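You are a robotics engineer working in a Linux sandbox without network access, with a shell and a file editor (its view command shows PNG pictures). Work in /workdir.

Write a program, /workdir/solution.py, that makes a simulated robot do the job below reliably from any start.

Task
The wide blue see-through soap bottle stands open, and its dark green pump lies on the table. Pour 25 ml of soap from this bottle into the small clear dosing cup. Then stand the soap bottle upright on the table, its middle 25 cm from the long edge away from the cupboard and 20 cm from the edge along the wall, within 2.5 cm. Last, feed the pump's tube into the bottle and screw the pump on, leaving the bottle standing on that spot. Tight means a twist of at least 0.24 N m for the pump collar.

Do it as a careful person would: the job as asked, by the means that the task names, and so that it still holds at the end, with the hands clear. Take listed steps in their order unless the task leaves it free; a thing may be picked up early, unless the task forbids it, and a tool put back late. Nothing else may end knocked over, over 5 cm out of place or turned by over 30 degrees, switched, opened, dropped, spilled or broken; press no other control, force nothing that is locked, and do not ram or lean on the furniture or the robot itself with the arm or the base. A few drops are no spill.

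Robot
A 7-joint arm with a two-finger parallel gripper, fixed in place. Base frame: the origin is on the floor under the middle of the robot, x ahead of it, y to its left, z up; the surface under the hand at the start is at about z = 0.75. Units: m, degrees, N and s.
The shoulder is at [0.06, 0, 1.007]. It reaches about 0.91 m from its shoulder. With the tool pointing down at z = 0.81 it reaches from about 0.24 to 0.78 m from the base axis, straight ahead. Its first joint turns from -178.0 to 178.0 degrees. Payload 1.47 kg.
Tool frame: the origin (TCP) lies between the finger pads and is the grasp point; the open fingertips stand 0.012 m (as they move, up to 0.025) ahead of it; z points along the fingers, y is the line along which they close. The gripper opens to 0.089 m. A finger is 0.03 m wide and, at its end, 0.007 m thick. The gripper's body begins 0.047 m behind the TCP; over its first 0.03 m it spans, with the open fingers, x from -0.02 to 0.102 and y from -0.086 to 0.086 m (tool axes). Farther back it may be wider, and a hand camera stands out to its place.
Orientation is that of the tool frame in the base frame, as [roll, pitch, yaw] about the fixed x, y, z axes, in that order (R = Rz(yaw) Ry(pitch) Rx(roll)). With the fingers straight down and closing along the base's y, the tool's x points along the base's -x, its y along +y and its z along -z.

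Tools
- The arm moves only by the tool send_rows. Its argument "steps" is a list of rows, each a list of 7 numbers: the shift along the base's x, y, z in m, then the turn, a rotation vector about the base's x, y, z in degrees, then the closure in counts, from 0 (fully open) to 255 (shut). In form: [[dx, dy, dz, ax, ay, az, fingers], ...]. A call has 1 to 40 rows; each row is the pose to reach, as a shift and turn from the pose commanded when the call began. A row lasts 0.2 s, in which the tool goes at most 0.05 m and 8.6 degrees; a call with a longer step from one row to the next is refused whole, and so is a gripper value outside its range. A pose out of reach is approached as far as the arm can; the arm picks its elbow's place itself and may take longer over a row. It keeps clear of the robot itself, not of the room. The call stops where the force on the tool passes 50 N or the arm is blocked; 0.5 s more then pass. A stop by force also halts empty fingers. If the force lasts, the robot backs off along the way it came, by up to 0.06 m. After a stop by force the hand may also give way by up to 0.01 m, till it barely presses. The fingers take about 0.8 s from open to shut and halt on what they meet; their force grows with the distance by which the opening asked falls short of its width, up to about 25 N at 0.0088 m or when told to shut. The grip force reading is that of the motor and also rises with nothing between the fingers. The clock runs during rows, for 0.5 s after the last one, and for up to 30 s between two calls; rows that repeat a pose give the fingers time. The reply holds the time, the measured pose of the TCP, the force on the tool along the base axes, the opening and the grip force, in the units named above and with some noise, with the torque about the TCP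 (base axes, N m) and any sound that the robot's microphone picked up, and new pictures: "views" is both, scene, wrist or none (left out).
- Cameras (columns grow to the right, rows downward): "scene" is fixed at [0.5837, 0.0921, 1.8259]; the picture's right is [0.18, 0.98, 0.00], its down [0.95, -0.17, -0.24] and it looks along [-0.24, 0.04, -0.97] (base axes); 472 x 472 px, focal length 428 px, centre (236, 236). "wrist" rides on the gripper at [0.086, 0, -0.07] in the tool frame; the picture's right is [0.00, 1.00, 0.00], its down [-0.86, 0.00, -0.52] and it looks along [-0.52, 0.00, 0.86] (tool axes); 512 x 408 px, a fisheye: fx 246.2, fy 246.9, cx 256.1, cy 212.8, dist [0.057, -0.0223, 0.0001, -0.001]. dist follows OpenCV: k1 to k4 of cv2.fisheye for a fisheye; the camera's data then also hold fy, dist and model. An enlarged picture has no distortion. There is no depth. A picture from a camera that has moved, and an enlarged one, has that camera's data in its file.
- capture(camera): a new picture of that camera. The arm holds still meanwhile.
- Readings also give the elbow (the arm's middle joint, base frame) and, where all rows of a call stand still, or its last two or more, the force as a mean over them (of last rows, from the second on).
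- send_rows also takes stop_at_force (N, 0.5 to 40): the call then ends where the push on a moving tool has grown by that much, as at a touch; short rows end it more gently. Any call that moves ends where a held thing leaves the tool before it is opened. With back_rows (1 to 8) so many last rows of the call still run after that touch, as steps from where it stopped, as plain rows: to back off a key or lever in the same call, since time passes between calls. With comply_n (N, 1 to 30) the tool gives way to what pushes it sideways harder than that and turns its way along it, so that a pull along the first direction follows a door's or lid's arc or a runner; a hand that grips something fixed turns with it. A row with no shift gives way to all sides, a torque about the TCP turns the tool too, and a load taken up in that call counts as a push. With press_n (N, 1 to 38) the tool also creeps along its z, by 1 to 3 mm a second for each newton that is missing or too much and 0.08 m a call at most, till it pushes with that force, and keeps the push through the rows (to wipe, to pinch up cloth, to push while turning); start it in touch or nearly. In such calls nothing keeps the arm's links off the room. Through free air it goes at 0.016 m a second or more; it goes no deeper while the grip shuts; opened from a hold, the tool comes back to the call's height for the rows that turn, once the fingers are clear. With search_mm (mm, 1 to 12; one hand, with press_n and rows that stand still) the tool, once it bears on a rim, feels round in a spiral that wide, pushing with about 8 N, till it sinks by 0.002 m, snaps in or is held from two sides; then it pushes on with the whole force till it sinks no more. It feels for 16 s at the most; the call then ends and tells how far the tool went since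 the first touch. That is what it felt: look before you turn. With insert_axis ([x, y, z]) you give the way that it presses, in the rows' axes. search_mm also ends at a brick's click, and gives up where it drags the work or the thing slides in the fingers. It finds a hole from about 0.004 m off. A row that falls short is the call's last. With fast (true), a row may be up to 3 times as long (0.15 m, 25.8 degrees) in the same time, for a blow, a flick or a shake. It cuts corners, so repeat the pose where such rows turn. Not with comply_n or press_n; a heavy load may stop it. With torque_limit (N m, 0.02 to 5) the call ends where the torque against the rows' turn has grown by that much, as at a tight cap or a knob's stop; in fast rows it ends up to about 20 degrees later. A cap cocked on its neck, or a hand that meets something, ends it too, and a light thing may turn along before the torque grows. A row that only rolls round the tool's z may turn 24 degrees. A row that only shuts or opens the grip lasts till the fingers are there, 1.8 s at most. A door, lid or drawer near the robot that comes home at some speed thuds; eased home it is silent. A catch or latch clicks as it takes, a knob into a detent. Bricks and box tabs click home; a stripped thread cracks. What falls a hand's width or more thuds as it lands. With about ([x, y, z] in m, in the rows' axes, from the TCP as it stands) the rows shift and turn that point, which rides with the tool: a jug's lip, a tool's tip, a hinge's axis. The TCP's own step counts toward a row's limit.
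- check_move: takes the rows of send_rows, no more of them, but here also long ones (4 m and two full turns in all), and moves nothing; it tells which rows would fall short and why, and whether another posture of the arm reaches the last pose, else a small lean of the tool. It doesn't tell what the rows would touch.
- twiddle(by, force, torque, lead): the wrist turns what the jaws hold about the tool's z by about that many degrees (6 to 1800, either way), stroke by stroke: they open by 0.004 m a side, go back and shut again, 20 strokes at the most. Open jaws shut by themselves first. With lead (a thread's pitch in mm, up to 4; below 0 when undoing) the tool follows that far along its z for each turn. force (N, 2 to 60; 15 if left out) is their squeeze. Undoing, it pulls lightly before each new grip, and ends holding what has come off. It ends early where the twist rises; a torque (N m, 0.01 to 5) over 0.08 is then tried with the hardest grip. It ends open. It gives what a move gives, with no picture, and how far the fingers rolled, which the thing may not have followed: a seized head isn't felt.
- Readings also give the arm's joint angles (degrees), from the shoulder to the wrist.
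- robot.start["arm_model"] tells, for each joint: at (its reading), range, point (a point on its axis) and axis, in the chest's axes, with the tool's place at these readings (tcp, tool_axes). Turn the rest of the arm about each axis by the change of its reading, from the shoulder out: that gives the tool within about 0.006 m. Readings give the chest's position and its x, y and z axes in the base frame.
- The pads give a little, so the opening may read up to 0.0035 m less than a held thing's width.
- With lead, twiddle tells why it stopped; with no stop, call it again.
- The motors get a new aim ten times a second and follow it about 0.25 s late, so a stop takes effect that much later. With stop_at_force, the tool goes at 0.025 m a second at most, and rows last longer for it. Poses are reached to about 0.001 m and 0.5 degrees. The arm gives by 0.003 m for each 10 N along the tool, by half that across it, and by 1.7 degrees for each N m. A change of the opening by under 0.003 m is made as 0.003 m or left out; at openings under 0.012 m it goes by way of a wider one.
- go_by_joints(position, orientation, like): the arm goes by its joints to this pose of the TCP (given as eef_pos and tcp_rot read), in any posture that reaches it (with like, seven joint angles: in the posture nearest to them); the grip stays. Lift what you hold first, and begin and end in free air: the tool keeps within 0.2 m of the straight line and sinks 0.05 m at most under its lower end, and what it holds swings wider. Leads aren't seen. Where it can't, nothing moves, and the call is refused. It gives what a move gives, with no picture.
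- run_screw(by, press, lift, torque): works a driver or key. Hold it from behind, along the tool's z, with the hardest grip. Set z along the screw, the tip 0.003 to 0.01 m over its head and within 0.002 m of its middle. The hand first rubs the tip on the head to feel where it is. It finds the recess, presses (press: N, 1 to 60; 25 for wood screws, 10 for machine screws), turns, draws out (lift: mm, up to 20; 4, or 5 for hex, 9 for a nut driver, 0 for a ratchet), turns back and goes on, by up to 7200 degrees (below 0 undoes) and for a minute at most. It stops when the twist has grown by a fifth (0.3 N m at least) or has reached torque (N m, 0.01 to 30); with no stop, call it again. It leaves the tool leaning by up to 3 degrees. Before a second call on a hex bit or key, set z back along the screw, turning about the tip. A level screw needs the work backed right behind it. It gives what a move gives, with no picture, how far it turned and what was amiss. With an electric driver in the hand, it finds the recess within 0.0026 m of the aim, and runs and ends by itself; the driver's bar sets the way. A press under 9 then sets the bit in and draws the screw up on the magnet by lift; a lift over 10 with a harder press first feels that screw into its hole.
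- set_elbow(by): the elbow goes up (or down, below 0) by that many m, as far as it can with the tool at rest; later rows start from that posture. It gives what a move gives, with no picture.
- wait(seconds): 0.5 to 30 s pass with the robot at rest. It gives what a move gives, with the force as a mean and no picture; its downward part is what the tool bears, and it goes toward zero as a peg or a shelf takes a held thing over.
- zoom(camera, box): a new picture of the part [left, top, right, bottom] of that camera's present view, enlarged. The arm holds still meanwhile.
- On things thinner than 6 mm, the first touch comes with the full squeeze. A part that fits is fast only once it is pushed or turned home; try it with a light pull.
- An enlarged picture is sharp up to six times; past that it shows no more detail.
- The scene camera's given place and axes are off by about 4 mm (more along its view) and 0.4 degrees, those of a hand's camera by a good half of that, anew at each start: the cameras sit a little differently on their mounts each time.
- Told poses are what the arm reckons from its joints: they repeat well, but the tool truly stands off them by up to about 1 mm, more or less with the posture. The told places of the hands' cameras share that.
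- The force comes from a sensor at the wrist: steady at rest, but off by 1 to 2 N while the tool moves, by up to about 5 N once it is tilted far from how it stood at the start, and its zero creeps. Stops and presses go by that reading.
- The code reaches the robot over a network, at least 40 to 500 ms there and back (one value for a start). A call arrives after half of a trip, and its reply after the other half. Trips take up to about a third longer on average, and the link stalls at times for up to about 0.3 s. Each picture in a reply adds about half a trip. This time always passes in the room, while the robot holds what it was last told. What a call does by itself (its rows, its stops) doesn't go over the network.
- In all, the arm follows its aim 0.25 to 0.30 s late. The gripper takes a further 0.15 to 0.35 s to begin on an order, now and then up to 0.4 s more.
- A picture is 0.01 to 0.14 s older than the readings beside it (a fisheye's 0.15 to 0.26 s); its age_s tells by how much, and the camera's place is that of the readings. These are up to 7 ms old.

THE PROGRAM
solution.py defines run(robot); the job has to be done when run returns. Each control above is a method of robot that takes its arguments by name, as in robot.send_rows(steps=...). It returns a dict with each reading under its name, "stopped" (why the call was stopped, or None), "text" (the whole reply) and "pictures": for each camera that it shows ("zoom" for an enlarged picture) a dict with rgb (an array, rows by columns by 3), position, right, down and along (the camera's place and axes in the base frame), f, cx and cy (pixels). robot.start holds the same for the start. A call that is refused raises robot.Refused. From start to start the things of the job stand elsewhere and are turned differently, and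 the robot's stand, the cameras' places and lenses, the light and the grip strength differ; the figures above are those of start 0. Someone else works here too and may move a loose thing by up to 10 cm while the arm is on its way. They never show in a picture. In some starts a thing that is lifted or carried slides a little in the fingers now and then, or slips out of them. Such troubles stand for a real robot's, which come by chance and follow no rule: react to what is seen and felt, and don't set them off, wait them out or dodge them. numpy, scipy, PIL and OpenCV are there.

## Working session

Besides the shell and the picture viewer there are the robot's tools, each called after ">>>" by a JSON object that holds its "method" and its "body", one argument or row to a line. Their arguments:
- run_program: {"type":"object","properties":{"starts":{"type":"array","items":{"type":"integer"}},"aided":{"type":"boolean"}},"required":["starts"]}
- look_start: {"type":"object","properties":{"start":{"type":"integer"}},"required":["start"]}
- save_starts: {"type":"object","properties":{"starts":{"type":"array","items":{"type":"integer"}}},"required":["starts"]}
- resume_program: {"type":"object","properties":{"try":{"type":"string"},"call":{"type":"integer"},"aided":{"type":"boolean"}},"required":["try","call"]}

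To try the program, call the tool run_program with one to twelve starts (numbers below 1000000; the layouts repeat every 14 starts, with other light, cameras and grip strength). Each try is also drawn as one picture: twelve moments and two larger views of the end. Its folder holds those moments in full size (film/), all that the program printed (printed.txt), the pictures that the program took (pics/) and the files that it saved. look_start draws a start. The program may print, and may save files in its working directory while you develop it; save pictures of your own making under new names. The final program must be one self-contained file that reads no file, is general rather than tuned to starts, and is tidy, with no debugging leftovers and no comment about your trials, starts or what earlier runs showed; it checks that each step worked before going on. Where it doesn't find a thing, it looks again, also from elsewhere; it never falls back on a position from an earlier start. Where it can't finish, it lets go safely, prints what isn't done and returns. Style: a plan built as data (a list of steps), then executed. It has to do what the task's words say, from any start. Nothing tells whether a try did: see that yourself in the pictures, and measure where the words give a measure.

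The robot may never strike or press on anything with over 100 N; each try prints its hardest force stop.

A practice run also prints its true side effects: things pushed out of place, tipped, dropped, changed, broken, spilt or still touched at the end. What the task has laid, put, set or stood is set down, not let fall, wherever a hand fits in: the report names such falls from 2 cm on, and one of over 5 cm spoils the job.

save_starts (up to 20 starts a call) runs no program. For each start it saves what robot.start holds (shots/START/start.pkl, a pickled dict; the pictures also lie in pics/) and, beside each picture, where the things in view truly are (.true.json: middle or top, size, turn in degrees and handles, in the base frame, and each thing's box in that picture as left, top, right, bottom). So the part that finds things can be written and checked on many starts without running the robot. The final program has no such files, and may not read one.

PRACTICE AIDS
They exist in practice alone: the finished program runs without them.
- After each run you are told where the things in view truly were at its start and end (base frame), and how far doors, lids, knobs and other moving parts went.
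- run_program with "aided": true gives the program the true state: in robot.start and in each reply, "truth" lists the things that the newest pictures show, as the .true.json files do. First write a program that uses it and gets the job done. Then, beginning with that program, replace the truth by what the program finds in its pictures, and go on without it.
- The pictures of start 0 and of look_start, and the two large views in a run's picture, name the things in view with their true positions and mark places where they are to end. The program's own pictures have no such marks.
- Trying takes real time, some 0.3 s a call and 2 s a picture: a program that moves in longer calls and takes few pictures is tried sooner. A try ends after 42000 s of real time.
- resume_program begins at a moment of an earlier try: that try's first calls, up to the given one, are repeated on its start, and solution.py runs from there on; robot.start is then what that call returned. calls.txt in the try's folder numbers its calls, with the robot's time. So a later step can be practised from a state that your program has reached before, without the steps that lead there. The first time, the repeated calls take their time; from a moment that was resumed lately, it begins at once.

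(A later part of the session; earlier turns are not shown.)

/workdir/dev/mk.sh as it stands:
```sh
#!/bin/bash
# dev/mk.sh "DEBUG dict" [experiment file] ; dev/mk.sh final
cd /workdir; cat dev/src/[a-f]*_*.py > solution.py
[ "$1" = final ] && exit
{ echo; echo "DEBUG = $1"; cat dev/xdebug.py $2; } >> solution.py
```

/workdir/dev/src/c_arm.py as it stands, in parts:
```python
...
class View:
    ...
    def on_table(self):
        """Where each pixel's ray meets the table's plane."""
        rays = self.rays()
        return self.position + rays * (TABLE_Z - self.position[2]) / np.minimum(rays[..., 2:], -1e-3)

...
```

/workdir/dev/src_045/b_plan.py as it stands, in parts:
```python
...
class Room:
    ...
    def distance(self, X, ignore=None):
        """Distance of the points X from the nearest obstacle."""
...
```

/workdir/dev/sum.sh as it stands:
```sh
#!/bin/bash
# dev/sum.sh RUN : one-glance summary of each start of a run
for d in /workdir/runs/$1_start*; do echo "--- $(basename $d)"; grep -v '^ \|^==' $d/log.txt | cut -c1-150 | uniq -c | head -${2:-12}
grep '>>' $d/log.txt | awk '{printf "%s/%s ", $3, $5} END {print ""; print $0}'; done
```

>>> {"method": "run_program", "body": {
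  "starts": [32,33],
  "aided": true
}}

```text
start 32: the program crashed; ended at 75 s after 43 calls; force stops 0; side effects: none; picture: runs/051_start32/film.png
truly, at the start (base frame, m): soap pump bottle middle [0.541, 0.112, 0.817], turned -10.0 degrees; dosing cup middle [0.416, -0.035, 0.774], turned -1.0 degrees; table top top [0.7, -0.075, 0.75], turned 0.0 degrees; jar lid middle [0.59, -0.25, 0.779], turned 0.0 degrees
truly, at the end (base frame, m): soap pump bottle middle [0.541, 0.112, 0.817], turned -10.0 degrees; dosing cup middle [0.416, -0.035, 0.774], turned -1.0 degrees; table top top [0.7, -0.075, 0.75], turned 0.0 degrees; soap pump middle [0.656, 0.101, 0.76], slid to -0.0 (shut 0.0, open 0.011); pump swivel middle [0.653, 0.122, 0.763], turned to -0.0 degrees (shut 0.0, open 360.0); pump collar middle [0.654, 0.189, 0.771], turned 0.0 degrees; white spray button middle [0.699, 0.281, 0.859], slid to -0.0 (shut 0.0, open 0.005); spray hood middle [0.699, 0.281, 0.856], turned -25.0 degrees; blue spray button middle [0.761, 0.271, 0.874], slid to -0.0 (shut 0.0, open 0.005); spray top middle [0.699, 0.281, 0.803], turned -25.0 degrees; spray top middle [0.761, 0.271, 0.811], turned 20.0 degrees; slim spray bottle middle [0.699, 0.281, 0.795], turned -25.0 degrees; tall spray bottle middle [0.761, 0.271, 0.803], turned 20.0 degrees; jar lid middle [0.59, -0.25, 0.779], turned 0.0 degrees; travel jar middle [0.59, -0.25, 0.766], turned 0.0 degrees; sponge middle [0.72, -0.25, 0.766]
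truly, parts that move: soap pump slides from 0 (shut) to 11 (open) mm: -0 at the start, -0 to -0 on the way, -0 at the end; pump swivel turns from 0 (shut) to 360 (open) degrees: -0 at the start, -0 to -0 on the way, -0 at the end; white spray button slides from 0 (shut) to 5 (open) mm: -0 at the start, -0 to -0 on the way, -0 at the end; blue spray button slides from 0 (shut) to 5 (open) mm: -0 at the start, -0 to -0 on the way, -0 at the end
Traceback (most recent call last):
  File "solution.py", line 1467, in run
    try: _run(robot)
         ~~~~^^^^^^^
  File "solution.py", line 1358, in run
    if not attempt(job, step.title, step.act, robot.Refused):
           ~~~~~~~^^^^^^^^^^^^^^^^^^^^^^^^^^^^^^^^^^^^^^^^^^
  File "solution.py", line 1517, in attempt
    free = all(job.room.distance(on_table(p + k * lie.axis * [1, 1, 0], 0.03) + 0.0, None) > 0.029 and job.room.distance(on_table(p, 0.1)) > 0.08 for k in (0, 0.06, 0.12))
  File "solution.py", line 1517, in <genexpr>
    free = all(job.room.distance(on_table(p + k * lie.axis * [1, 1, 0], 0.03) + 0.0, None) > 0.029 and job.room.distance(on_table(p, 0.1)) > 0.08 for k in (0, 0.06, 0.12))
               ~~~~~~~~~~~~~~~~~^^^^^^^^^^^^^^^^^^^^^^^^^^^^^^^^^^^^^^^^^^^^^^^^^^^^^^^^^^
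  File "solution.py", line 198, in distance
    d = np.minimum(d, ndimage.map_coordinates(self.clutter, cells, order=1, cval=1.0))
                      ~~~~~~~~~~~~~~~~~~~~~~~^^^^^^^^^^^^^^^^^^^^^^^^^^^^^^^^^^^^^^^^
RuntimeError: input and output rank must be > 0

start 33: the program crashed; ended at 57 s after 40 calls; force stops 0; side effects: none; picture: runs/051_start33/film.png
truly, at the start (base frame, m): soap pump bottle middle [0.665, 0.468, 0.817], turned -41.0 degrees; dosing cup middle [0.467, -0.096, 0.774], turned 68.0 degrees; table top top [0.7, -0.025, 0.75], turned 0.0 degrees; pump collar middle [0.654, 0.239, 0.771], turned 0.0 degrees; soap pump middle [0.656, 0.151, 0.76], slid to -0.0 (shut 0.0, open 0.011)
truly, at the end (base frame, m): soap pump bottle middle [0.665, 0.468, 0.817], turned -41.0 degrees; dosing cup middle [0.467, -0.096, 0.774], turned 68.0 degrees; table top top [0.7, -0.025, 0.75], turned 0.0 degrees; white spray button middle [0.835, 0.446, 0.859], slid to -0.0 (shut 0.0, open 0.005); spray hood middle [0.835, 0.446, 0.856], turned -25.0 degrees; spray top middle [0.835, 0.446, 0.803], turned -25.0 degrees; blue spray button middle [0.896, 0.436, 0.874], slid to -0.0 (shut 0.0, open 0.005); slim spray bottle middle [0.835, 0.446, 0.795], turned -25.0 degrees; pump collar middle [0.654, 0.239, 0.771], turned 0.0 degrees; spray top middle [0.896, 0.436, 0.811], turned 20.0 degrees; tall spray bottle middle [0.896, 0.436, 0.803], turned 20.0 degrees; soap pump middle [0.656, 0.151, 0.76], slid to -0.0 (shut 0.0, open 0.011)
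truly, parts that move: soap pump slides from 0 (shut) to 11 (open) mm: -0 at the start, -0 to -0 on the way, -0 at the end; white spray button slides from 0 (shut) to 5 (open) mm: -0 at the start, -0 to -0 on the way, -0 at the end; blue spray button slides from 0 (shut) to 5 (open) mm: -0 at the start, -0 to -0 on the way, -0 at the end; pump swivel turns from 0 (shut) to 360 (open) degrees: -0 at the start, -0 to -0 on the way, -0 at the end; kitchen scale tare button slides from 0 (shut) to 2 (open) mm: -0 at the start, -0 to -0 on the way, -0 at the end
Traceback (most recent call last):
  File "solution.py", line 1467, in run
    try: _run(robot)
         ~~~~^^^^^^^
  File "solution.py", line 1358, in run
    if not attempt(job, step.title, step.act, robot.Refused):
           ~~~~~~~^^^^^^^^^^^^^^^^^^^^^^^^^^^^^^^^^^^^^^^^^^
  File "solution.py", line 1517, in attempt
    free = all(job.room.distance(on_table(p + k * lie.axis * [1, 1, 0], 0.03) + 0.0, None) > 0.029 and job.room.distance(on_table(p, 0.1)) > 0.08 for k in (0, 0.06, 0.12))
  File "solution.py", line 1517, in <genexpr>
    free = all(job.room.distance(on_table(p + k * lie.axis * [1, 1, 0], 0.03) + 0.0, None) > 0.029 and job.room.distance(on_table(p, 0.1)) > 0.08 for k in (0, 0.06, 0.12))
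               ~~~~~~~~~~~~~~~~~^^^^^^^^^^^^^^^^^^^^^^^^^^^^^^^^^^^^^^^^^^^^^^^^^^^^^^^^^^
  File "solution.py", line 198, in distance
    d = np.minimum(d, ndimage.map_coordinates(self.clutter, cells, order=1, cval=1.0))
                      ~~~~~~~~~~~~~~~~~~~~~~~^^^^^^^^^^^^^^^^^^^^^^^^^^^^^^^^^^^^^^^^
RuntimeError: input and output rank must be > 0
```

```bash
cd /workdir && python3 - <<'E'
s=open('dev/xdebug.py').read()
s=s.replace("job.room.distance(on_table(p + k * lie.axis * [1, 1, 0], 0.03) + 0.0, None) > 0.029 and job.room.distance(on_table(p, 0.1)) > 0.08","job.room.distance(on_table(p + k * lie.axis * [1, 1, 0], 0.05)[None])[0] > 0.045 and job.room.distance(on_table(p, 0.1)[None])[0] > 0.08")
open('dev/xdebug.py','w').write(s)
E
dev/mk.sh "dict(dry=1, shove=1, moves=0)"; python3 -c "import solution"
```

```text
(no output)
```

>>> {"method": "run_program", "body": {
  "starts": [32,33],
  "aided": true
}}

```text
start 32: the program ran to its end; ended at 656 s after 349 calls; force stops 0; side effects: none; picture: runs/052_start32/film.png
truly, at the start (base frame, m): soap pump bottle middle [0.541, 0.112, 0.817], turned -10.0 degrees; dosing cup middle [0.416, -0.035, 0.774], turned -1.0 degrees; table top top [0.7, -0.075, 0.75], turned 0.0 degrees; jar lid middle [0.59, -0.25, 0.779], turned 0.0 degrees
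truly, at the end (base frame, m): soap pump bottle middle [0.474, 0.316, 0.817], turned -90.0 degrees; soap pump middle [0.473, 0.312, 0.913], slid to -0.0 (shut 0.0, open 0.011); pump swivel middle [0.474, 0.316, 0.893], turned to 0.4 degrees (shut 0.0, open 360.0); pump collar middle [0.474, 0.316, 0.825], turned -108.0 degrees; white spray button middle [0.699, 0.281, 0.859], slid to -0.0 (shut 0.0, open 0.005); spray hood middle [0.699, 0.281, 0.856], turned -25.0 degrees; spray top middle [0.699, 0.281, 0.803], turned -25.0 degrees; slim spray bottle middle [0.699, 0.281, 0.795], turned -25.0 degrees; blue spray button middle [0.761, 0.271, 0.874], slid to -0.0 (shut 0.0, open 0.005); spray top middle [0.761, 0.271, 0.811], turned 20.0 degrees; tall spray bottle middle [0.761, 0.271, 0.803], turned 20.0 degrees
truly, parts that move: soap pump slides from 0 (shut) to 11 (open) mm: -0 at the start, -0 to -0 on the way, -0 at the end; pump swivel turns from 0 (shut) to 360 (open) degrees: -0 at the start, -0 to 0.4 on the way, 0.4 at the end; white spray button slides from 0 (shut) to 5 (open) mm: -0 at the start, -0 to -0 on the way, -0 at the end; blue spray button slides from 0 (shut) to 5 (open) mm: -0 at the start, -0 to -0 on the way, -0 at the end

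start 33: the program ran to its end; ended at 551 s after 328 calls; force stops 0; side effects: none; picture: runs/052_start33/film.png
truly, at the start (base frame, m): soap pump bottle middle [0.665, 0.468, 0.817], turned -41.0 degrees; dosing cup middle [0.467, -0.096, 0.774], turned 68.0 degrees; table top top [0.7, -0.025, 0.75], turned 0.0 degrees; pump collar middle [0.654, 0.239, 0.771], turned 0.0 degrees; soap pump middle [0.656, 0.151, 0.76], slid to -0.0 (shut 0.0, open 0.011)
truly, at the end (base frame, m): soap pump bottle middle [0.575, 0.329, 0.817], turned 169.0 degrees; table top top [0.7, -0.025, 0.75], turned 0.0 degrees; soap pump middle [0.572, 0.326, 0.913], slid to -0.0 (shut 0.0, open 0.011); pump swivel middle [0.575, 0.329, 0.893], turned to 0.0 degrees (shut 0.0, open 360.0); pump collar middle [0.575, 0.329, 0.825], turned -132.0 degrees; white spray button middle [0.835, 0.446, 0.859], slid to -0.0 (shut 0.0, open 0.005); spray hood middle [0.835, 0.446, 0.856], turned -25.0 degrees; spray top middle [0.835, 0.446, 0.803], turned -25.0 degrees; slim spray bottle middle [0.835, 0.446, 0.795], turned -25.0 degrees; blue spray button middle [0.896, 0.436, 0.874], slid to -0.0 (shut 0.0, open 0.005); spray top middle [0.896, 0.436, 0.811], turned 20.0 degrees; tall spray bottle middle [0.896, 0.436, 0.803], turned 20.0 degrees
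truly, parts that move: soap pump slides from 0 (shut) to 11 (open) mm: -0 at the start, -0 to -0 on the way, -0 at the end; pump swivel turns from 0 (shut) to 360 (open) degrees: -0 at the start, -0 to -0 on the way, 0 at the end; white spray button slides from 0 (shut) to 5 (open) mm: -0 at the start, -0 to -0 on the way, -0 at the end; blue spray button slides from 0 (shut) to 5 (open) mm: -0 at the start, -0 to -0 on the way, -0 at the end; kitchen scale tare button slides from 0 (shut) to 2 (open) mm: -0 at the start, -0 to -0 on the way, -0 at the end
```

```bash
cd /workdir; dev/sum.sh 052 16; for s in 32 33; do grep -A12 SHOVE runs/052_start$s/log.txt | grep "SHOVE\|fit\|^==" | cut -c1-95 | grep -A7 SHOVE | head -48; done
```

```text
--- 052_start32
      1 SHOVE soap bottle [-24.   8.   0.]
      1 pick up the bottle: the soap bottle is not where it was
      1 SHOVE dosing cup [38. 52.  0.]
      1 pour the dose into the cup: the dosing cup is not where it was
      1 SHOVE pump [-24.   6.   0.]
      1 pick up the pump: the pump is not where it was
      1 pick up the pump: a move did not arrive: stopped in row 5: the held thing left the tool; the commanded pose is now the measured one
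      1 the pump slipped out of the fingers
      1 SHOVE soap bottle [-25.  -1.   0.]
      1 feed the tube into the bottle: the soap bottle is not where it was
      1 SHOVE pump's head [ 15. -37.   0.]
      1 see how the pump sits: the soap bottle is not where it was
      1 Done, with 25.0 ml in the cup.
None/61 7.4/61 7.4/-84 7.4/-235 None/-6 2.9/-6 2.9/-15 2.9/-17 2.9/-18 None/-18 2.9/-18 
   >> seat 2.9 rel -18 pivot 0.89 off [-2. -3.] tilt 0 0 share 0.86 tugs 4
--- 052_start33
      1 SHOVE soap bottle [-59. -81.   0.]
      1 pick up the bottle: the soap bottle is not where it was
      1 SHOVE dosing cup [-9. 39.  0.]
      1 pour the dose into the cup: the dosing cup is not where it was
      1 SHOVE pump [-98. -20.   0.]
      1 pick up the pump: the pump is not where it was
      1 SHOVE soap bottle [ 56. -83.   0.]
      1 feed the tube into the bottle: the soap bottle is not where it was
      1 SHOVE pump's head [40.  6.  0.]
      1 see how the pump sits: the soap bottle is not where it was
      1 Done, with 25.0 ml in the cup.
None/-225 7.6/-225 7.6/-16 7.6/-164 None/69 3.2/69 3.2/62 3.2/61 3.2/60 None/59 3.3/59 
   >> seat 3.3 rel 59 pivot 0.89 off [-6. -1.] tilt 0 0 share 0.94 tugs 4
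SHOVE soap bottle [-24.   8.   0.]
== pick up the bottle t 71.7
      fit soap bottle s 0.08 moved [ 14.7 -12.8   2.3] err [-9.1 -6.3  1.5] 0.7s
== find the soap bottle t 79.5
      fit soap bottle s 0.64 moved [ 0.7 -4.3  1.7] err [-0.3 -1.3  1.7] 0.6s
== pick up the bottle t 87.1
      fit soap bottle s 0.65 moved [ 0.1 -0.3 -2.5] err [-0.2 -1.6 -0.8] 0.7s
      fit soap bottle s 0.61 moved [-0.5  0.4  0.2] err [-0.7 -1.2 -0.6] 0.7s
--
SHOVE dosing cup [38. 52.  0.]
== pour the dose into the cup t 108.6
      fit dosing cup s 0.06 moved [-14.4  -4.6   6.6] err [23.4 47.4  6.6] 0.2s
== find the dosing cup t 119.0
      fit dosing cup s 0.92 moved [0.1 9.7 0.6] err [-0.9 -0.3  0.6] 0.2s
== pour the dose into the cup t 126.6
      fit dosing cup s 0.96 moved [-0.1 -1.5  0.2] err [-1.  -1.8  0.8] 0.2s
      fit soap bottle s 0.53 moved [0.1 0.5 0.6] err [ 0.7 -0.6 -1.3] grip [ 45.5  -0.1 -27.9] 
--
SHOVE pump [-24.   6.   0.]
== pick up the pump t 156.7
      fit pump s 0.22 moved [15.   0.1 -2.3] err [-10.1   8.2  -0.1] side -179 ax [0.15 0.99 0.
== find the pump t 169.7
      fit pump s 0.80 moved [  2.5 -10.1   1.3] err [-0.5  0.9  1.3] side -0 ax [0.02 0.99 0.12
== pick up the pump t 178.8
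      fit pump s 0.69 moved [ 0.1 -0.1 -0.6] err [-0.4  0.8  0.7] side 2 ax [0.02 0.99 0.13] 1.
      fit pump s 0.77 moved [-0.4 -0.5  3.2] err [-0.8  0.2  3.9] side 0 ax [0.02 0.99 0.1 ] 1.
--
SHOVE soap bottle [-25.  -1.   0.]
== feed the tube into the bottle t 237.7
      fit pump s 0.74 moved [-0.3 -0.7 -0.2] err [-0.2 -1.  -3.1] grip [-12.6   0.2   9.4] th 5
      fit pump s 0.74 moved [-0. -0. -0.] err [-0.2 -1.  -3.1] grip [-12.6   0.2   9.4] th 51.2
      fit soap bottle s 0.10 moved [15.  15.   0.2] err [-9.2 12.5 -1.1] 0.7s
== find the soap bottle t 253.3
      fit soap bottle s 0.45 moved [  1.1 -13.6  -2. ] err [ 1.1 -1.6 -2. ] 0.7s
== pick up the bottle t 264.2
--
SHOVE pump's head [ 15. -37.   0.]
== see how the pump sits t 389.7
      fit pump's head s 0.16 moved [ 5.6 -9.8 -8. ] err [ 19.7 -49.8 -11. ] side 79 ax [ 0.  0.
      fit soap bottle s 0.11 moved [-15.    2.4  -3.8] err [ -0.9 -37.6  -3.8] 0.7s
== find the soap bottle t 395.3
      fit soap bottle s 0.42 moved [ 0.6 -2.1 -4. ] err [ 0.6 -2.1 -4. ] 0.7s
== see how the pump sits t 405.5
      fit pump's head s 0.85 moved [-0.6  0.7  4.4] err [-0.  -1.4 -2.6] side 89 ax [ 0.  0. -1
SHOVE soap bottle [-59. -81.   0.]
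== pick up the bottle t 58.4
      fit soap bottle s 0.03 moved [-13.4  13.9   4. ] err [-72.6 -66.4   3.5] 0.7s
== find the soap bottle t 66.1
      fit soap bottle s 0.61 moved [-10.7  -1.3  -1.3] err [-0.7  0.7 -1.3] 0.7s
== pick up the bottle t 72.5
      fit soap bottle s 0.70 moved [-1.9  2.   1.2] err [-2.6  2.7 -0.1] 0.8s
      fit soap bottle s 0.71 moved [ 1.8 -1.5 -0.3] err [-0.8  1.1 -0.4] 0.7s
--
SHOVE dosing cup [-9. 39.  0.]
== pour the dose into the cup t 89.7
      fit dosing cup s 0.09 moved [ -1.5   7.6 -10.2] err [-10.8  47.7 -10.2] 0.2s
== find the dosing cup t 99.0
      fit dosing cup s 0.87 moved [-3.4  0.4  0.6] err [-0.4  1.4  0.6] 0.2s
== pour the dose into the cup t 105.9
      fit dosing cup s 0.94 moved [-0.  -0.3 -0.4] err [-0.4  1.1  0.2] 0.2s
      fit soap bottle s 0.57 moved [-0.6  0.5 -0.2] err [ 0.1  1.2 -0.4] grip [ 44.5   0.3 -26.
--
SHOVE pump [-98. -20.   0.]
== pick up the pump t 132.8
      fit pump s 0.03 moved [ -8.1 -13.1   5. ] err [-107.   -28.5    7.4] side 122 ax [-0.17  
== find the pump t 143.9
      fit pump s 0.81 moved [-3.7  8.2  0.4] err [-1.7  4.2  0.4] side -0 ax [0.02 0.99 0.13] 1
== pick up the pump t 150.1
      fit pump s 0.67 moved [ 0.9 -0.7 -0. ] err [-0.8  3.6  0.4] side 2 ax [0.02 0.99 0.13] 1.
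      fit pump s 0.77 moved [ 0.3 -0.9  3.7] err [-0.4  2.7  4.1] side 1 ax [0.02 0.99 0.11] 1.
--
SHOVE soap bottle [ 56. -83.   0.]
== feed the tube into the bottle t 166.7
      fit pump s 0.82 moved [-0.2  0.4  0.5] err [-0.3  0.3 -2.1] grip [-14.    0.3   9.4] th 5
      fit pump s 0.81 moved [-0.  0.  0.] err [-0.4  0.3 -2.1] grip [-14.    0.3   9.4] th 51.8
      fit soap bottle s 0.07 moved [-15.    4.5   4. ] err [ 39.6 -77.4   3.7] 0.7s
== find the soap bottle t 179.3
      fit soap bottle s 0.40 moved [-4.8 -8.5 -2.4] err [-0.8  0.5 -2.4] 0.7s
== pick up the bottle t 188.7
--
SHOVE pump's head [40.  6.  0.]
== see how the pump sits t 301.4
      fit pump's head s 0.22 moved [-5.4  3.9 -8. ] err [ 33.   11.7 -11. ] side -51 ax [ 0.  0
      fit soap bottle s 0.06 moved [-15.   14.3  -4. ] err [23.4 22.1 -4. ] 0.7s
== find the soap bottle t 306.1
      fit soap bottle s 0.36 moved [-4.8 -5.1 -2.3] err [-0.8  1.9 -2.3] 0.7s
== see how the pump sits t 315.9
      fit pump's head s 0.80 moved [-0.6 -1.2  2.8] err [-1.4  0.7 -2.4] side 65 ax [ 0.  0. -1
```

```bash
cd /workdir && for i in 2 3 4 5 6; do echo "=== x$i"; cut -c1-210 dev/x$i.py | head -24; done; ls runs | cut -d_ -f1 | uniq -c | awk '{printf "%s:%s ", $2, $1}'
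```

```text
=== x2
def experiment(job):
    arm = job.arm
    azimuth = bearing(arm.pose.R @ job.grip.axis)
    quick(job, 'start')
    job.tip(azimuth, 82, -10); quick(job, 'back')
    arm.rest(10); quick(job, 'waited')
    arm.rest(30); quick(job, 'waited')
    arm.overview(); quick(job, 'scene')
    arm.move(job.pouring(azimuth, 70), 0.015); quick(job, '70')
    arm.move(job.pouring(azimuth, 55), 0.015); quick(job, '55')
    arm.move(job.pouring(azimuth, 40), 0.015); quick(job, '40')
    arm.move(job.pouring(azimuth, 55), 0.015)
    arm.move(job.pouring(azimuth, 80), 0.015); quick(job, '80')
    arm.move(job.pouring(azimuth, 55), 0.015); arm.move(job.pouring(azimuth, 40), 0.015)
    job.stand_bottle()
    job.look_at(job.places[CUP].base + 0.024 * UP, 0.2); quick(job, 'stood')
    empty_cup(job)
=== x3
def pour(job):
    arm = job.arm
    arm.rest(2.0); print('      weight', arm.reply['mean force'], W0)
    azimuth = job.reach({a: [job.pouring(a, tilt) for tilt in (40, 55, 70, 85, 100)] for a in range(-180, 180, 15)}, ignore=CUP, mind_load=True)
    for tilt in (55, 70, 76):
        job.watch(); arm.move(job.pouring(azimuth, tilt), 0.015)
    job.watch()
    def tip(by, rows=5):
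        here = arm.pose; tilt = angle_between(here.R @ job.grip.axis, UP) + by
        aim = job.pouring(azimuth, tilt); R = turn(heading(azimuth + 90), by) @ here.R
        arm.follow(between(here, Pose(aim.p + (aim.R - R) @ job.grip.base, R), np.arange(1, rows + 1) / rows))
        return tilt
    steady = int(abs(START['pictures']['scene']['position'][0]) * 1e4) % 3 == 0
    print('      steady' if steady else '      steps')
    d, G = 0, 9.0
    for i in range(40):
        lack = 25 - d
        if steady and d > 0:
            for j in range(30):
                tip(0.45, 1); d = quick(job, '', False)
                if d > 20.5: break
            break
        final = lack <= 11
        tilt = tip(lack / G if final else min(1.4, (lack - 7.5) / G))
=== x4
def experiment(job):
    arm = job.arm
    heights = (0.138, 0.10, 0.055, 0.031)
    azimuth = job.reach({a: [shifted(job.feeding(a, 0.15), -0.08 * heading(a)), *(job.feeding(a, h) for h in (*heights, 0.005))]
                              for a in range(-180, 180, 15)}, ignore=BOTTLE)
    for k in range(2):
        arm.rest(0.5)
        lie = in_room(job.grip, arm.pose); b = PUMP.balls(lie)
        for tag, balls in dict(whole=b, near=b[:3], far=b[4:], mouth=BOTTLE.balls(job.places[BOTTLE])[2:], bottle=BOTTLE.balls(job.places[BOTTLE])).items():
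            keep(arm.close_up(balls), tag=f'{tag}{k}', guess=list(lie), bottle=list(job.places[BOTTLE]))
        if k == 0: arm.move(job.feeding(azimuth, 0.145), 0.015)
=== x5
def rel(tag):
    J[0].arm.picture(); b, c, s = TRUTH['soap pump bottle'], TRUTH['pump collar'], TRUTH['pump swivel']
    print(f"   {tag}: bottle {b['centre']} yaw {b['yaw']} tilt {b['tilt']} collar {c['yaw']} rel {wrapped(c['yaw']-b['yaw'])} pivot {s['pivot']} swivel {s['now']} pump {TRUTH['soap pump']['now']}")
def over(job, sweep=60):
    arm = job.arm
    def path(lean):
        azimuth, at = bearing(job.places[HEAD].side) + lean, on_table(job.places[HEAD].base, 0.142)
        return [Pose(at + 0.08 * UP, hand_axes(azimuth, 90)), *(Pose(at, hand_axes(azimuth - a, 90)) for a in range(0, sweep + 1, 30))]
    arm.open_to(0.06)
    lean = job.reach({lean: path(lean) for lean in (0, 180)}, ignore=HEAD)
    job.sight_head(); arm.move(path(lean)[0]); return path(lean)[1]
def spin(job, press, degs, pace, **k):
    arm = job.arm; p = arm.pose
    return arm.follow([Pose(p.p, turn(UP, -pace * i) @ p.R) for i in range(1, round(abs(degs / pace)) + 1)], press_n=press, **k)
def creep(job, press, step, n, tag):
    arm = job.arm; DEBUG['moves'] = 0; out = []; y0 = arm.reply['tcp_rot'][2]; z0 = arm.pose.p[2]
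    for i in range(n):
        spin(job, press, abs(step), step); out.append(f"{wrapped(arm.reply['tcp_rot'][2] - y0):.1f}:{arm.reply['ft_torque'][2]:.2f}")
    print('   ', tag, ' '.join(out), f"dz {(arm.pose.p[2]-z0)*1000:.1f}"); rel(tag)
def regrip(job, dz, sweep=60):
    arm = job.arm
    if arm.closure == 255:
        arm.follow([arm.pose] * 10, press_n=1); arm.open_to(0.06); arm.line(shifted(arm.pose, 0.08 * UP))
    arm.picture(); job.places[HEAD] = job.places[HEAD]._replace(side=heading(TRUTH['pump collar']['yaw']))
=== x6
def off(tag):
    J[0].arm.picture(); b, s = TRUTH['soap pump bottle'], TRUTH['pump swivel']; r = J[0].arm.reply
    print(f"   {tag}: pivot-bottle {((np.array(s['pivot']) - b['centre']) * 1000).round()} bottle {b['centre']} tilt {TRUTH['pump collar']['tilt']} p {r['eef_pos']} F {r['force']} T {r['ft_torque']}")
def experiment(job):
    arm = job.arm; DEBUG['fits'] = DEBUG['moves'] = 0
    azimuth = job.reach({a: [shifted(job.feeding(a, 0.15), -0.08 * heading(a)), *(job.feeding(a, h) for h in FEED_HEIGHTS)] for a in range(-180, 180, 15)}, ignore=BOTTLE)
    job.check_firm_grip(); job.confirm(BOTTLE); arm.move(job.feeding(azimuth, 0.138), 0.015)
    job.check_firm_grip(); job.confirm(BOTTLE); arm.move(job.feeding(azimuth, 0.138), 0.015)
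    arm.line(job.feeding(azimuth, 0.10), 0.01); arm.line(job.feeding(azimuth, 0.055), 0.01)
    for d, press in (((2, 1), 8), ((-2, 1), 4), ((0, -2.5), 12), ((2, 2), 2)):
        arm.picture(); c = np.array(TRUTH['soap pump bottle']['centre']) - np.array(TRUTH['pump swivel']['pivot']); c[2] = 0
        by = c + np.r_[d, 0] / 1000
        p = Pose(np.r_[(arm.pose.p + by)[:2], job.feeding(azimuth, 0.031).p[2]], arm.pose.R); arm.line(p, 0.01); off(f'{d} over')
        above = job.lower(shifted(p, -0.023 * UP)); off(f'     lowered {above * 1000:.1f}')
        if above < 0.004: return
        arm.line(shifted(arm.pose, 0.002 * UP))
        st = arm.follow([arm.pose] * 10, press_n=press, search_mm=4, insert_axis=[0, 0, -1]); print('      ', st, '|', arm.reply['text'][:600].replace('\n', ' ')); off('     searched')
        if arm.pose.p[2] < p.p[2] - 0.018: return
        arm.line(Pose(np.r_[arm.pose.p[:2], p.p[2] + 0.005], arm.pose.R), 0.01)
002:1 003:1 004:1 005:1 006:1 007:1 008:1 009:1 010:1 011:1 012:1 013:2 014:12 015:1 018:1 019:9 020:1 021:1 022:1 023:8 024:1 025:6 026:2 027:1 028:1 029:1 030:1 031:1 032:1 033:1 034:1 035:1 036:1 037:1 038:1 039:7 040:1 041:1 042:7 043:2 044:1 045:1 046:1 047:1 048:1 049:1 050:2 051:2 052:2 
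```

```bash
cd /workdir && grep -A200 "== screw" runs/043_start28/log.txt | grep -v "fit " | cut -c1-230 | tail -32
```

```text
   send_rows{'press_n': 1} t 361.0 p [0.4854, 0.4486, 0.8964] rot [179.8, 0.2, 33.3] F [0.4, 0.27, 3.61] T [0.06, -0.01, -0.01] w 0.0273 27.5 
   >> seat 6.3 rel -166 pivot 0.891 off [-0. -4.] tilt 0 0 share 0.78 tugs 0
== screw the pump down t 364.8
   send_rows{'press_n': 18} t 379.6 p [0.4849, 0.4485, 0.8988] rot [179.9, -0.2, 33.2] F [-3.06, -4.01, 16.09] T [-0.15, 0.09, -0.02] w 0.0273 28.0 
   send_rows{'press_n': 18, 'torque_limit': 0.09} t 385.0 p [0.4856, 0.4499, 0.8973] rot [-179.5, 0.8, -97.0] F [0.1, -1.2, 0.7] T [0.09, 0.01, -0.02] w 0.0273 28.4 stopped in row 15: the torque grew by the amount asked; the comma
   send_rows{'press_n': 1} t 387.9 p [0.4856, 0.45, 0.8973] rot [-179.5, 0.8, -97.0] F [0.16, -1.14, 1.1] T [0.11, 0.01, -0.01] w 0.0273 28.0 
   >> seat None rel 63 pivot 0.89 off [ 1. -2.] tilt 0 0 share 0.78 tugs 0
== see how the pump sits t 391.6
   >> seat 2.3 rel 63 pivot 0.89 off [ 1. -2.] tilt 0 0 share 0.78 tugs 0
== tighten the collar on the spot t 397.4
   send_rows{'press_n': 21.918000000000003} t 419.6 p [0.4863, 0.4505, 0.898] rot [179.6, -0.6, 81.3] F [-3.18, -4.34, 18.98] T [-0.1, 0.27, 0.02] w 0.0273 27.6 
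   send_rows{'press_n': 21.918000000000003} t 428.3 p [0.4886, 0.452, 0.8953] rot [-178.8, -0.1, -35.5] F [0.41, -1.41, 23.09] T [-0.07, 0.03, 0.15] w 0.0275 27.6 
   send_rows{'press_n': 1} t 431.3 p [0.4845, 0.4491, 0.8956] rot [180.0, 0.1, -35.8] F [1.14, 0.38, 5.21] T [0.17, -0.08, -0.02] w 0.0275 27.4 
   >> seat 2.3 rel 57 pivot 0.89 off [-1. -3.] tilt 0 0 share 0.82 tugs 1
== tighten the collar on the spot t 435.0
   send_rows{'press_n': 22.796000000000003} t 454.5 p [0.4859, 0.4483, 0.897] rot [179.7, 0.1, 146.8] F [-3.88, -4.09, 19.63] T [-0.27, 0.27, 0.0] w 0.0275 28.5 
   send_rows{'press_n': 22.796000000000003} t 463.2 p [0.4884, 0.4508, 0.893] rot [-179.5, -1.2, 30.2] F [0.17, -0.3, 22.34] T [0.05, -0.04, 0.16] w 0.0275 27.9 
   send_rows{'press_n': 1} t 466.1 p [0.485, 0.4472, 0.8931] rot [-179.8, 0.2, 29.9] F [0.89, 0.63, 4.84] T [0.1, -0.04, -0.02] w 0.0275 27.9 
   >> seat 2.3 rel 56 pivot 0.89 off [-0. -4.] tilt 0 0 share 0.82 tugs 2
== tighten the collar on the spot t 469.8
   send_rows{'press_n': 23.124000000000002} t 485.1 p [0.4866, 0.4487, 0.8978] rot [-179.9, -0.9, 33.7] F [-3.56, -3.49, 19.66] T [-0.06, 0.11, -0.02] w 0.0275 28.4 
   send_rows{'press_n': 23.124000000000002} t 493.8 p [0.4883, 0.4493, 0.8941] rot [-179.1, 0.6, -83.2] F [-1.06, -1.67, 22.97] T [-0.14, 0.13, 0.18] w 0.0275 27.2 
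   send_rows{'press_n': 1} t 496.7 p [0.4843, 0.446, 0.8942] rot [-179.8, -0.1, -83.5] F [1.18, 0.39, 4.69] T [0.05, -0.11, -0.02] w 0.0275 28.2 
   >> seat 2.3 rel 56 pivot 0.89 off [-1. -7.] tilt 0 0 share 0.82 tugs 3
== tighten the collar on the spot t 500.6
   send_rows{'press_n': 22.796000000000003} t 525.5 p [0.4881, 0.4528, 0.8978] rot [179.5, -0.3, 102.5] F [-2.31, -3.99, 16.94] T [-0.1, 0.25, 0.01] w 0.0273 27.6 
   send_rows{'press_n': 22.796000000000003} t 534.2 p [0.4901, 0.4545, 0.8956] rot [-178.9, -0.8, -14.3] F [1.16, 0.42, 20.45] T [-0.05, -0.02, 0.15] w 0.0275 27.6 
   send_rows{'press_n': 1} t 537.1 p [0.4858, 0.4509, 0.8964] rot [179.8, 0.1, -14.5] F [0.95, 0.28, 2.77] T [0.05, 0.04, -0.02] w 0.0275 28.1 
   >> seat None rel 55 pivot 0.89 off [-0. -2.] tilt 0 0 share 0.86 tugs 4
== see how the pump sits t 540.9
   >> seat 2.4 rel 55 pivot 0.89 off [-0. -2.] tilt 0 0 share 0.86 tugs 4
Done, with 25.2 ml in the cup.
```

```bash
cd /workdir && for r in 027 028 029 030 031 032 033 034 035 036 037 038; do d=$(ls -d runs/${r}_*); echo "== $d $(wc -l < $d/log.txt)"; grep -c ":0\.[0-9][0-9] " $d/log.txt; done; sed -n 24,60p dev/x5.py | cut -c1-220
```

```text
== runs/027_start2 48
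0
== runs/028_start2 64
0
== runs/029_start2 23
0
== runs/030_start2 19
0
== runs/031_start2 25
0
== runs/032_start2 23
4
== runs/033_start2 22
0
== runs/034_start2 1
0
== runs/035_start2 5
0
== runs/036_start2 12
0
== runs/037_start2 10
0
== runs/038_start2 161
0
    arm.picture(); job.places[HEAD] = job.places[HEAD]._replace(side=heading(TRUTH['pump collar']['yaw']))
    at = over(job, sweep); arm.line(shifted(at, dz * UP)); arm.shut()
def fine(job, tag):
    arm = job.arm; m = DEBUG.get('moves', 1); DEBUG['moves'] = 0; v = []; b = []
    arm.follow([arm.pose] * 12, press_n=1); z = arm.pose.p[2]; arm.picture()
    for i in range(8):
        p = arm.pose; arm.follow([Pose(p.p, turn(UP, 1.38) @ p.R)])
        v.append(wrapped(TRUTH['pump collar']['yaw'] - TRUTH['soap pump bottle']['yaw'] + 90) - 90); b.append(TRUTH['soap pump bottle']['yaw'])
    print(f"   {tag}: rel {np.mean(v):.2f} (turned {b[-1]-b[0]}) z {z} w {arm.opening} at {TRUTH['soap pump bottle']['centre']}"); DEBUG['moves'] = m
def relnow(): return wrapped(TRUTH['pump collar']['yaw'] - TRUTH['soap pump bottle']['yaw'] + 90) - 90
def flick(job, a, n=1):
    arm = job.arm
    for i in range(n):
        p = arm.pose; st = arm.follow([Pose(p.p, turn(UP, -a) @ p.R)] * 2, fast=True)
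        if st: print('   ', st[:100])
def rows(job, press, angles, **k):
    arm = job.arm; p = arm.pose
    st = arm.follow([Pose(p.p, turn(UP, -a) @ p.R) for a in angles], press_n=press, **k)
    if st: print('   ', st[:80])
def loosen(job):
    arm = job.arm; arm.picture(); n = 0
    while relnow() < -169 and n < 16:
        if n == 0: arm.follow([arm.pose] * 12, press_n=25)
        spin(job, 25, 8 if relnow() < -173 else 3, -8 if relnow() < -173 else -3); n += 1
    print('    loosened', relnow(), n)
def experiment(job):
    arm = job.arm; DEBUG['fits'] = DEBUG['moves'] = 0
    for press, step, hold in ((16, 9, 3), (16, 9, 3), (16, 5, 2), (16, 15, 3), (19, 9, 3), (19, 9, 2), (22, 9, 3), (22, 5, 2), (22, 15, 3), (25, 9, 3)):
        regrip(job, 0.006, 150); z = arm.pose.p[2]
        angles = np.repeat(np.arange(1, 150 // step + 1) * step, hold)[:40]
        arm.follow([arm.pose] * 12, press_n=press); rows(job, press, angles); r = arm.reply
        fine(job, f"{press} {step} {hold} Tz {r['ft_torque'][2]} F {r['force']} slid {(z - arm.pose.p[2]) * 1000:.1f}")
```

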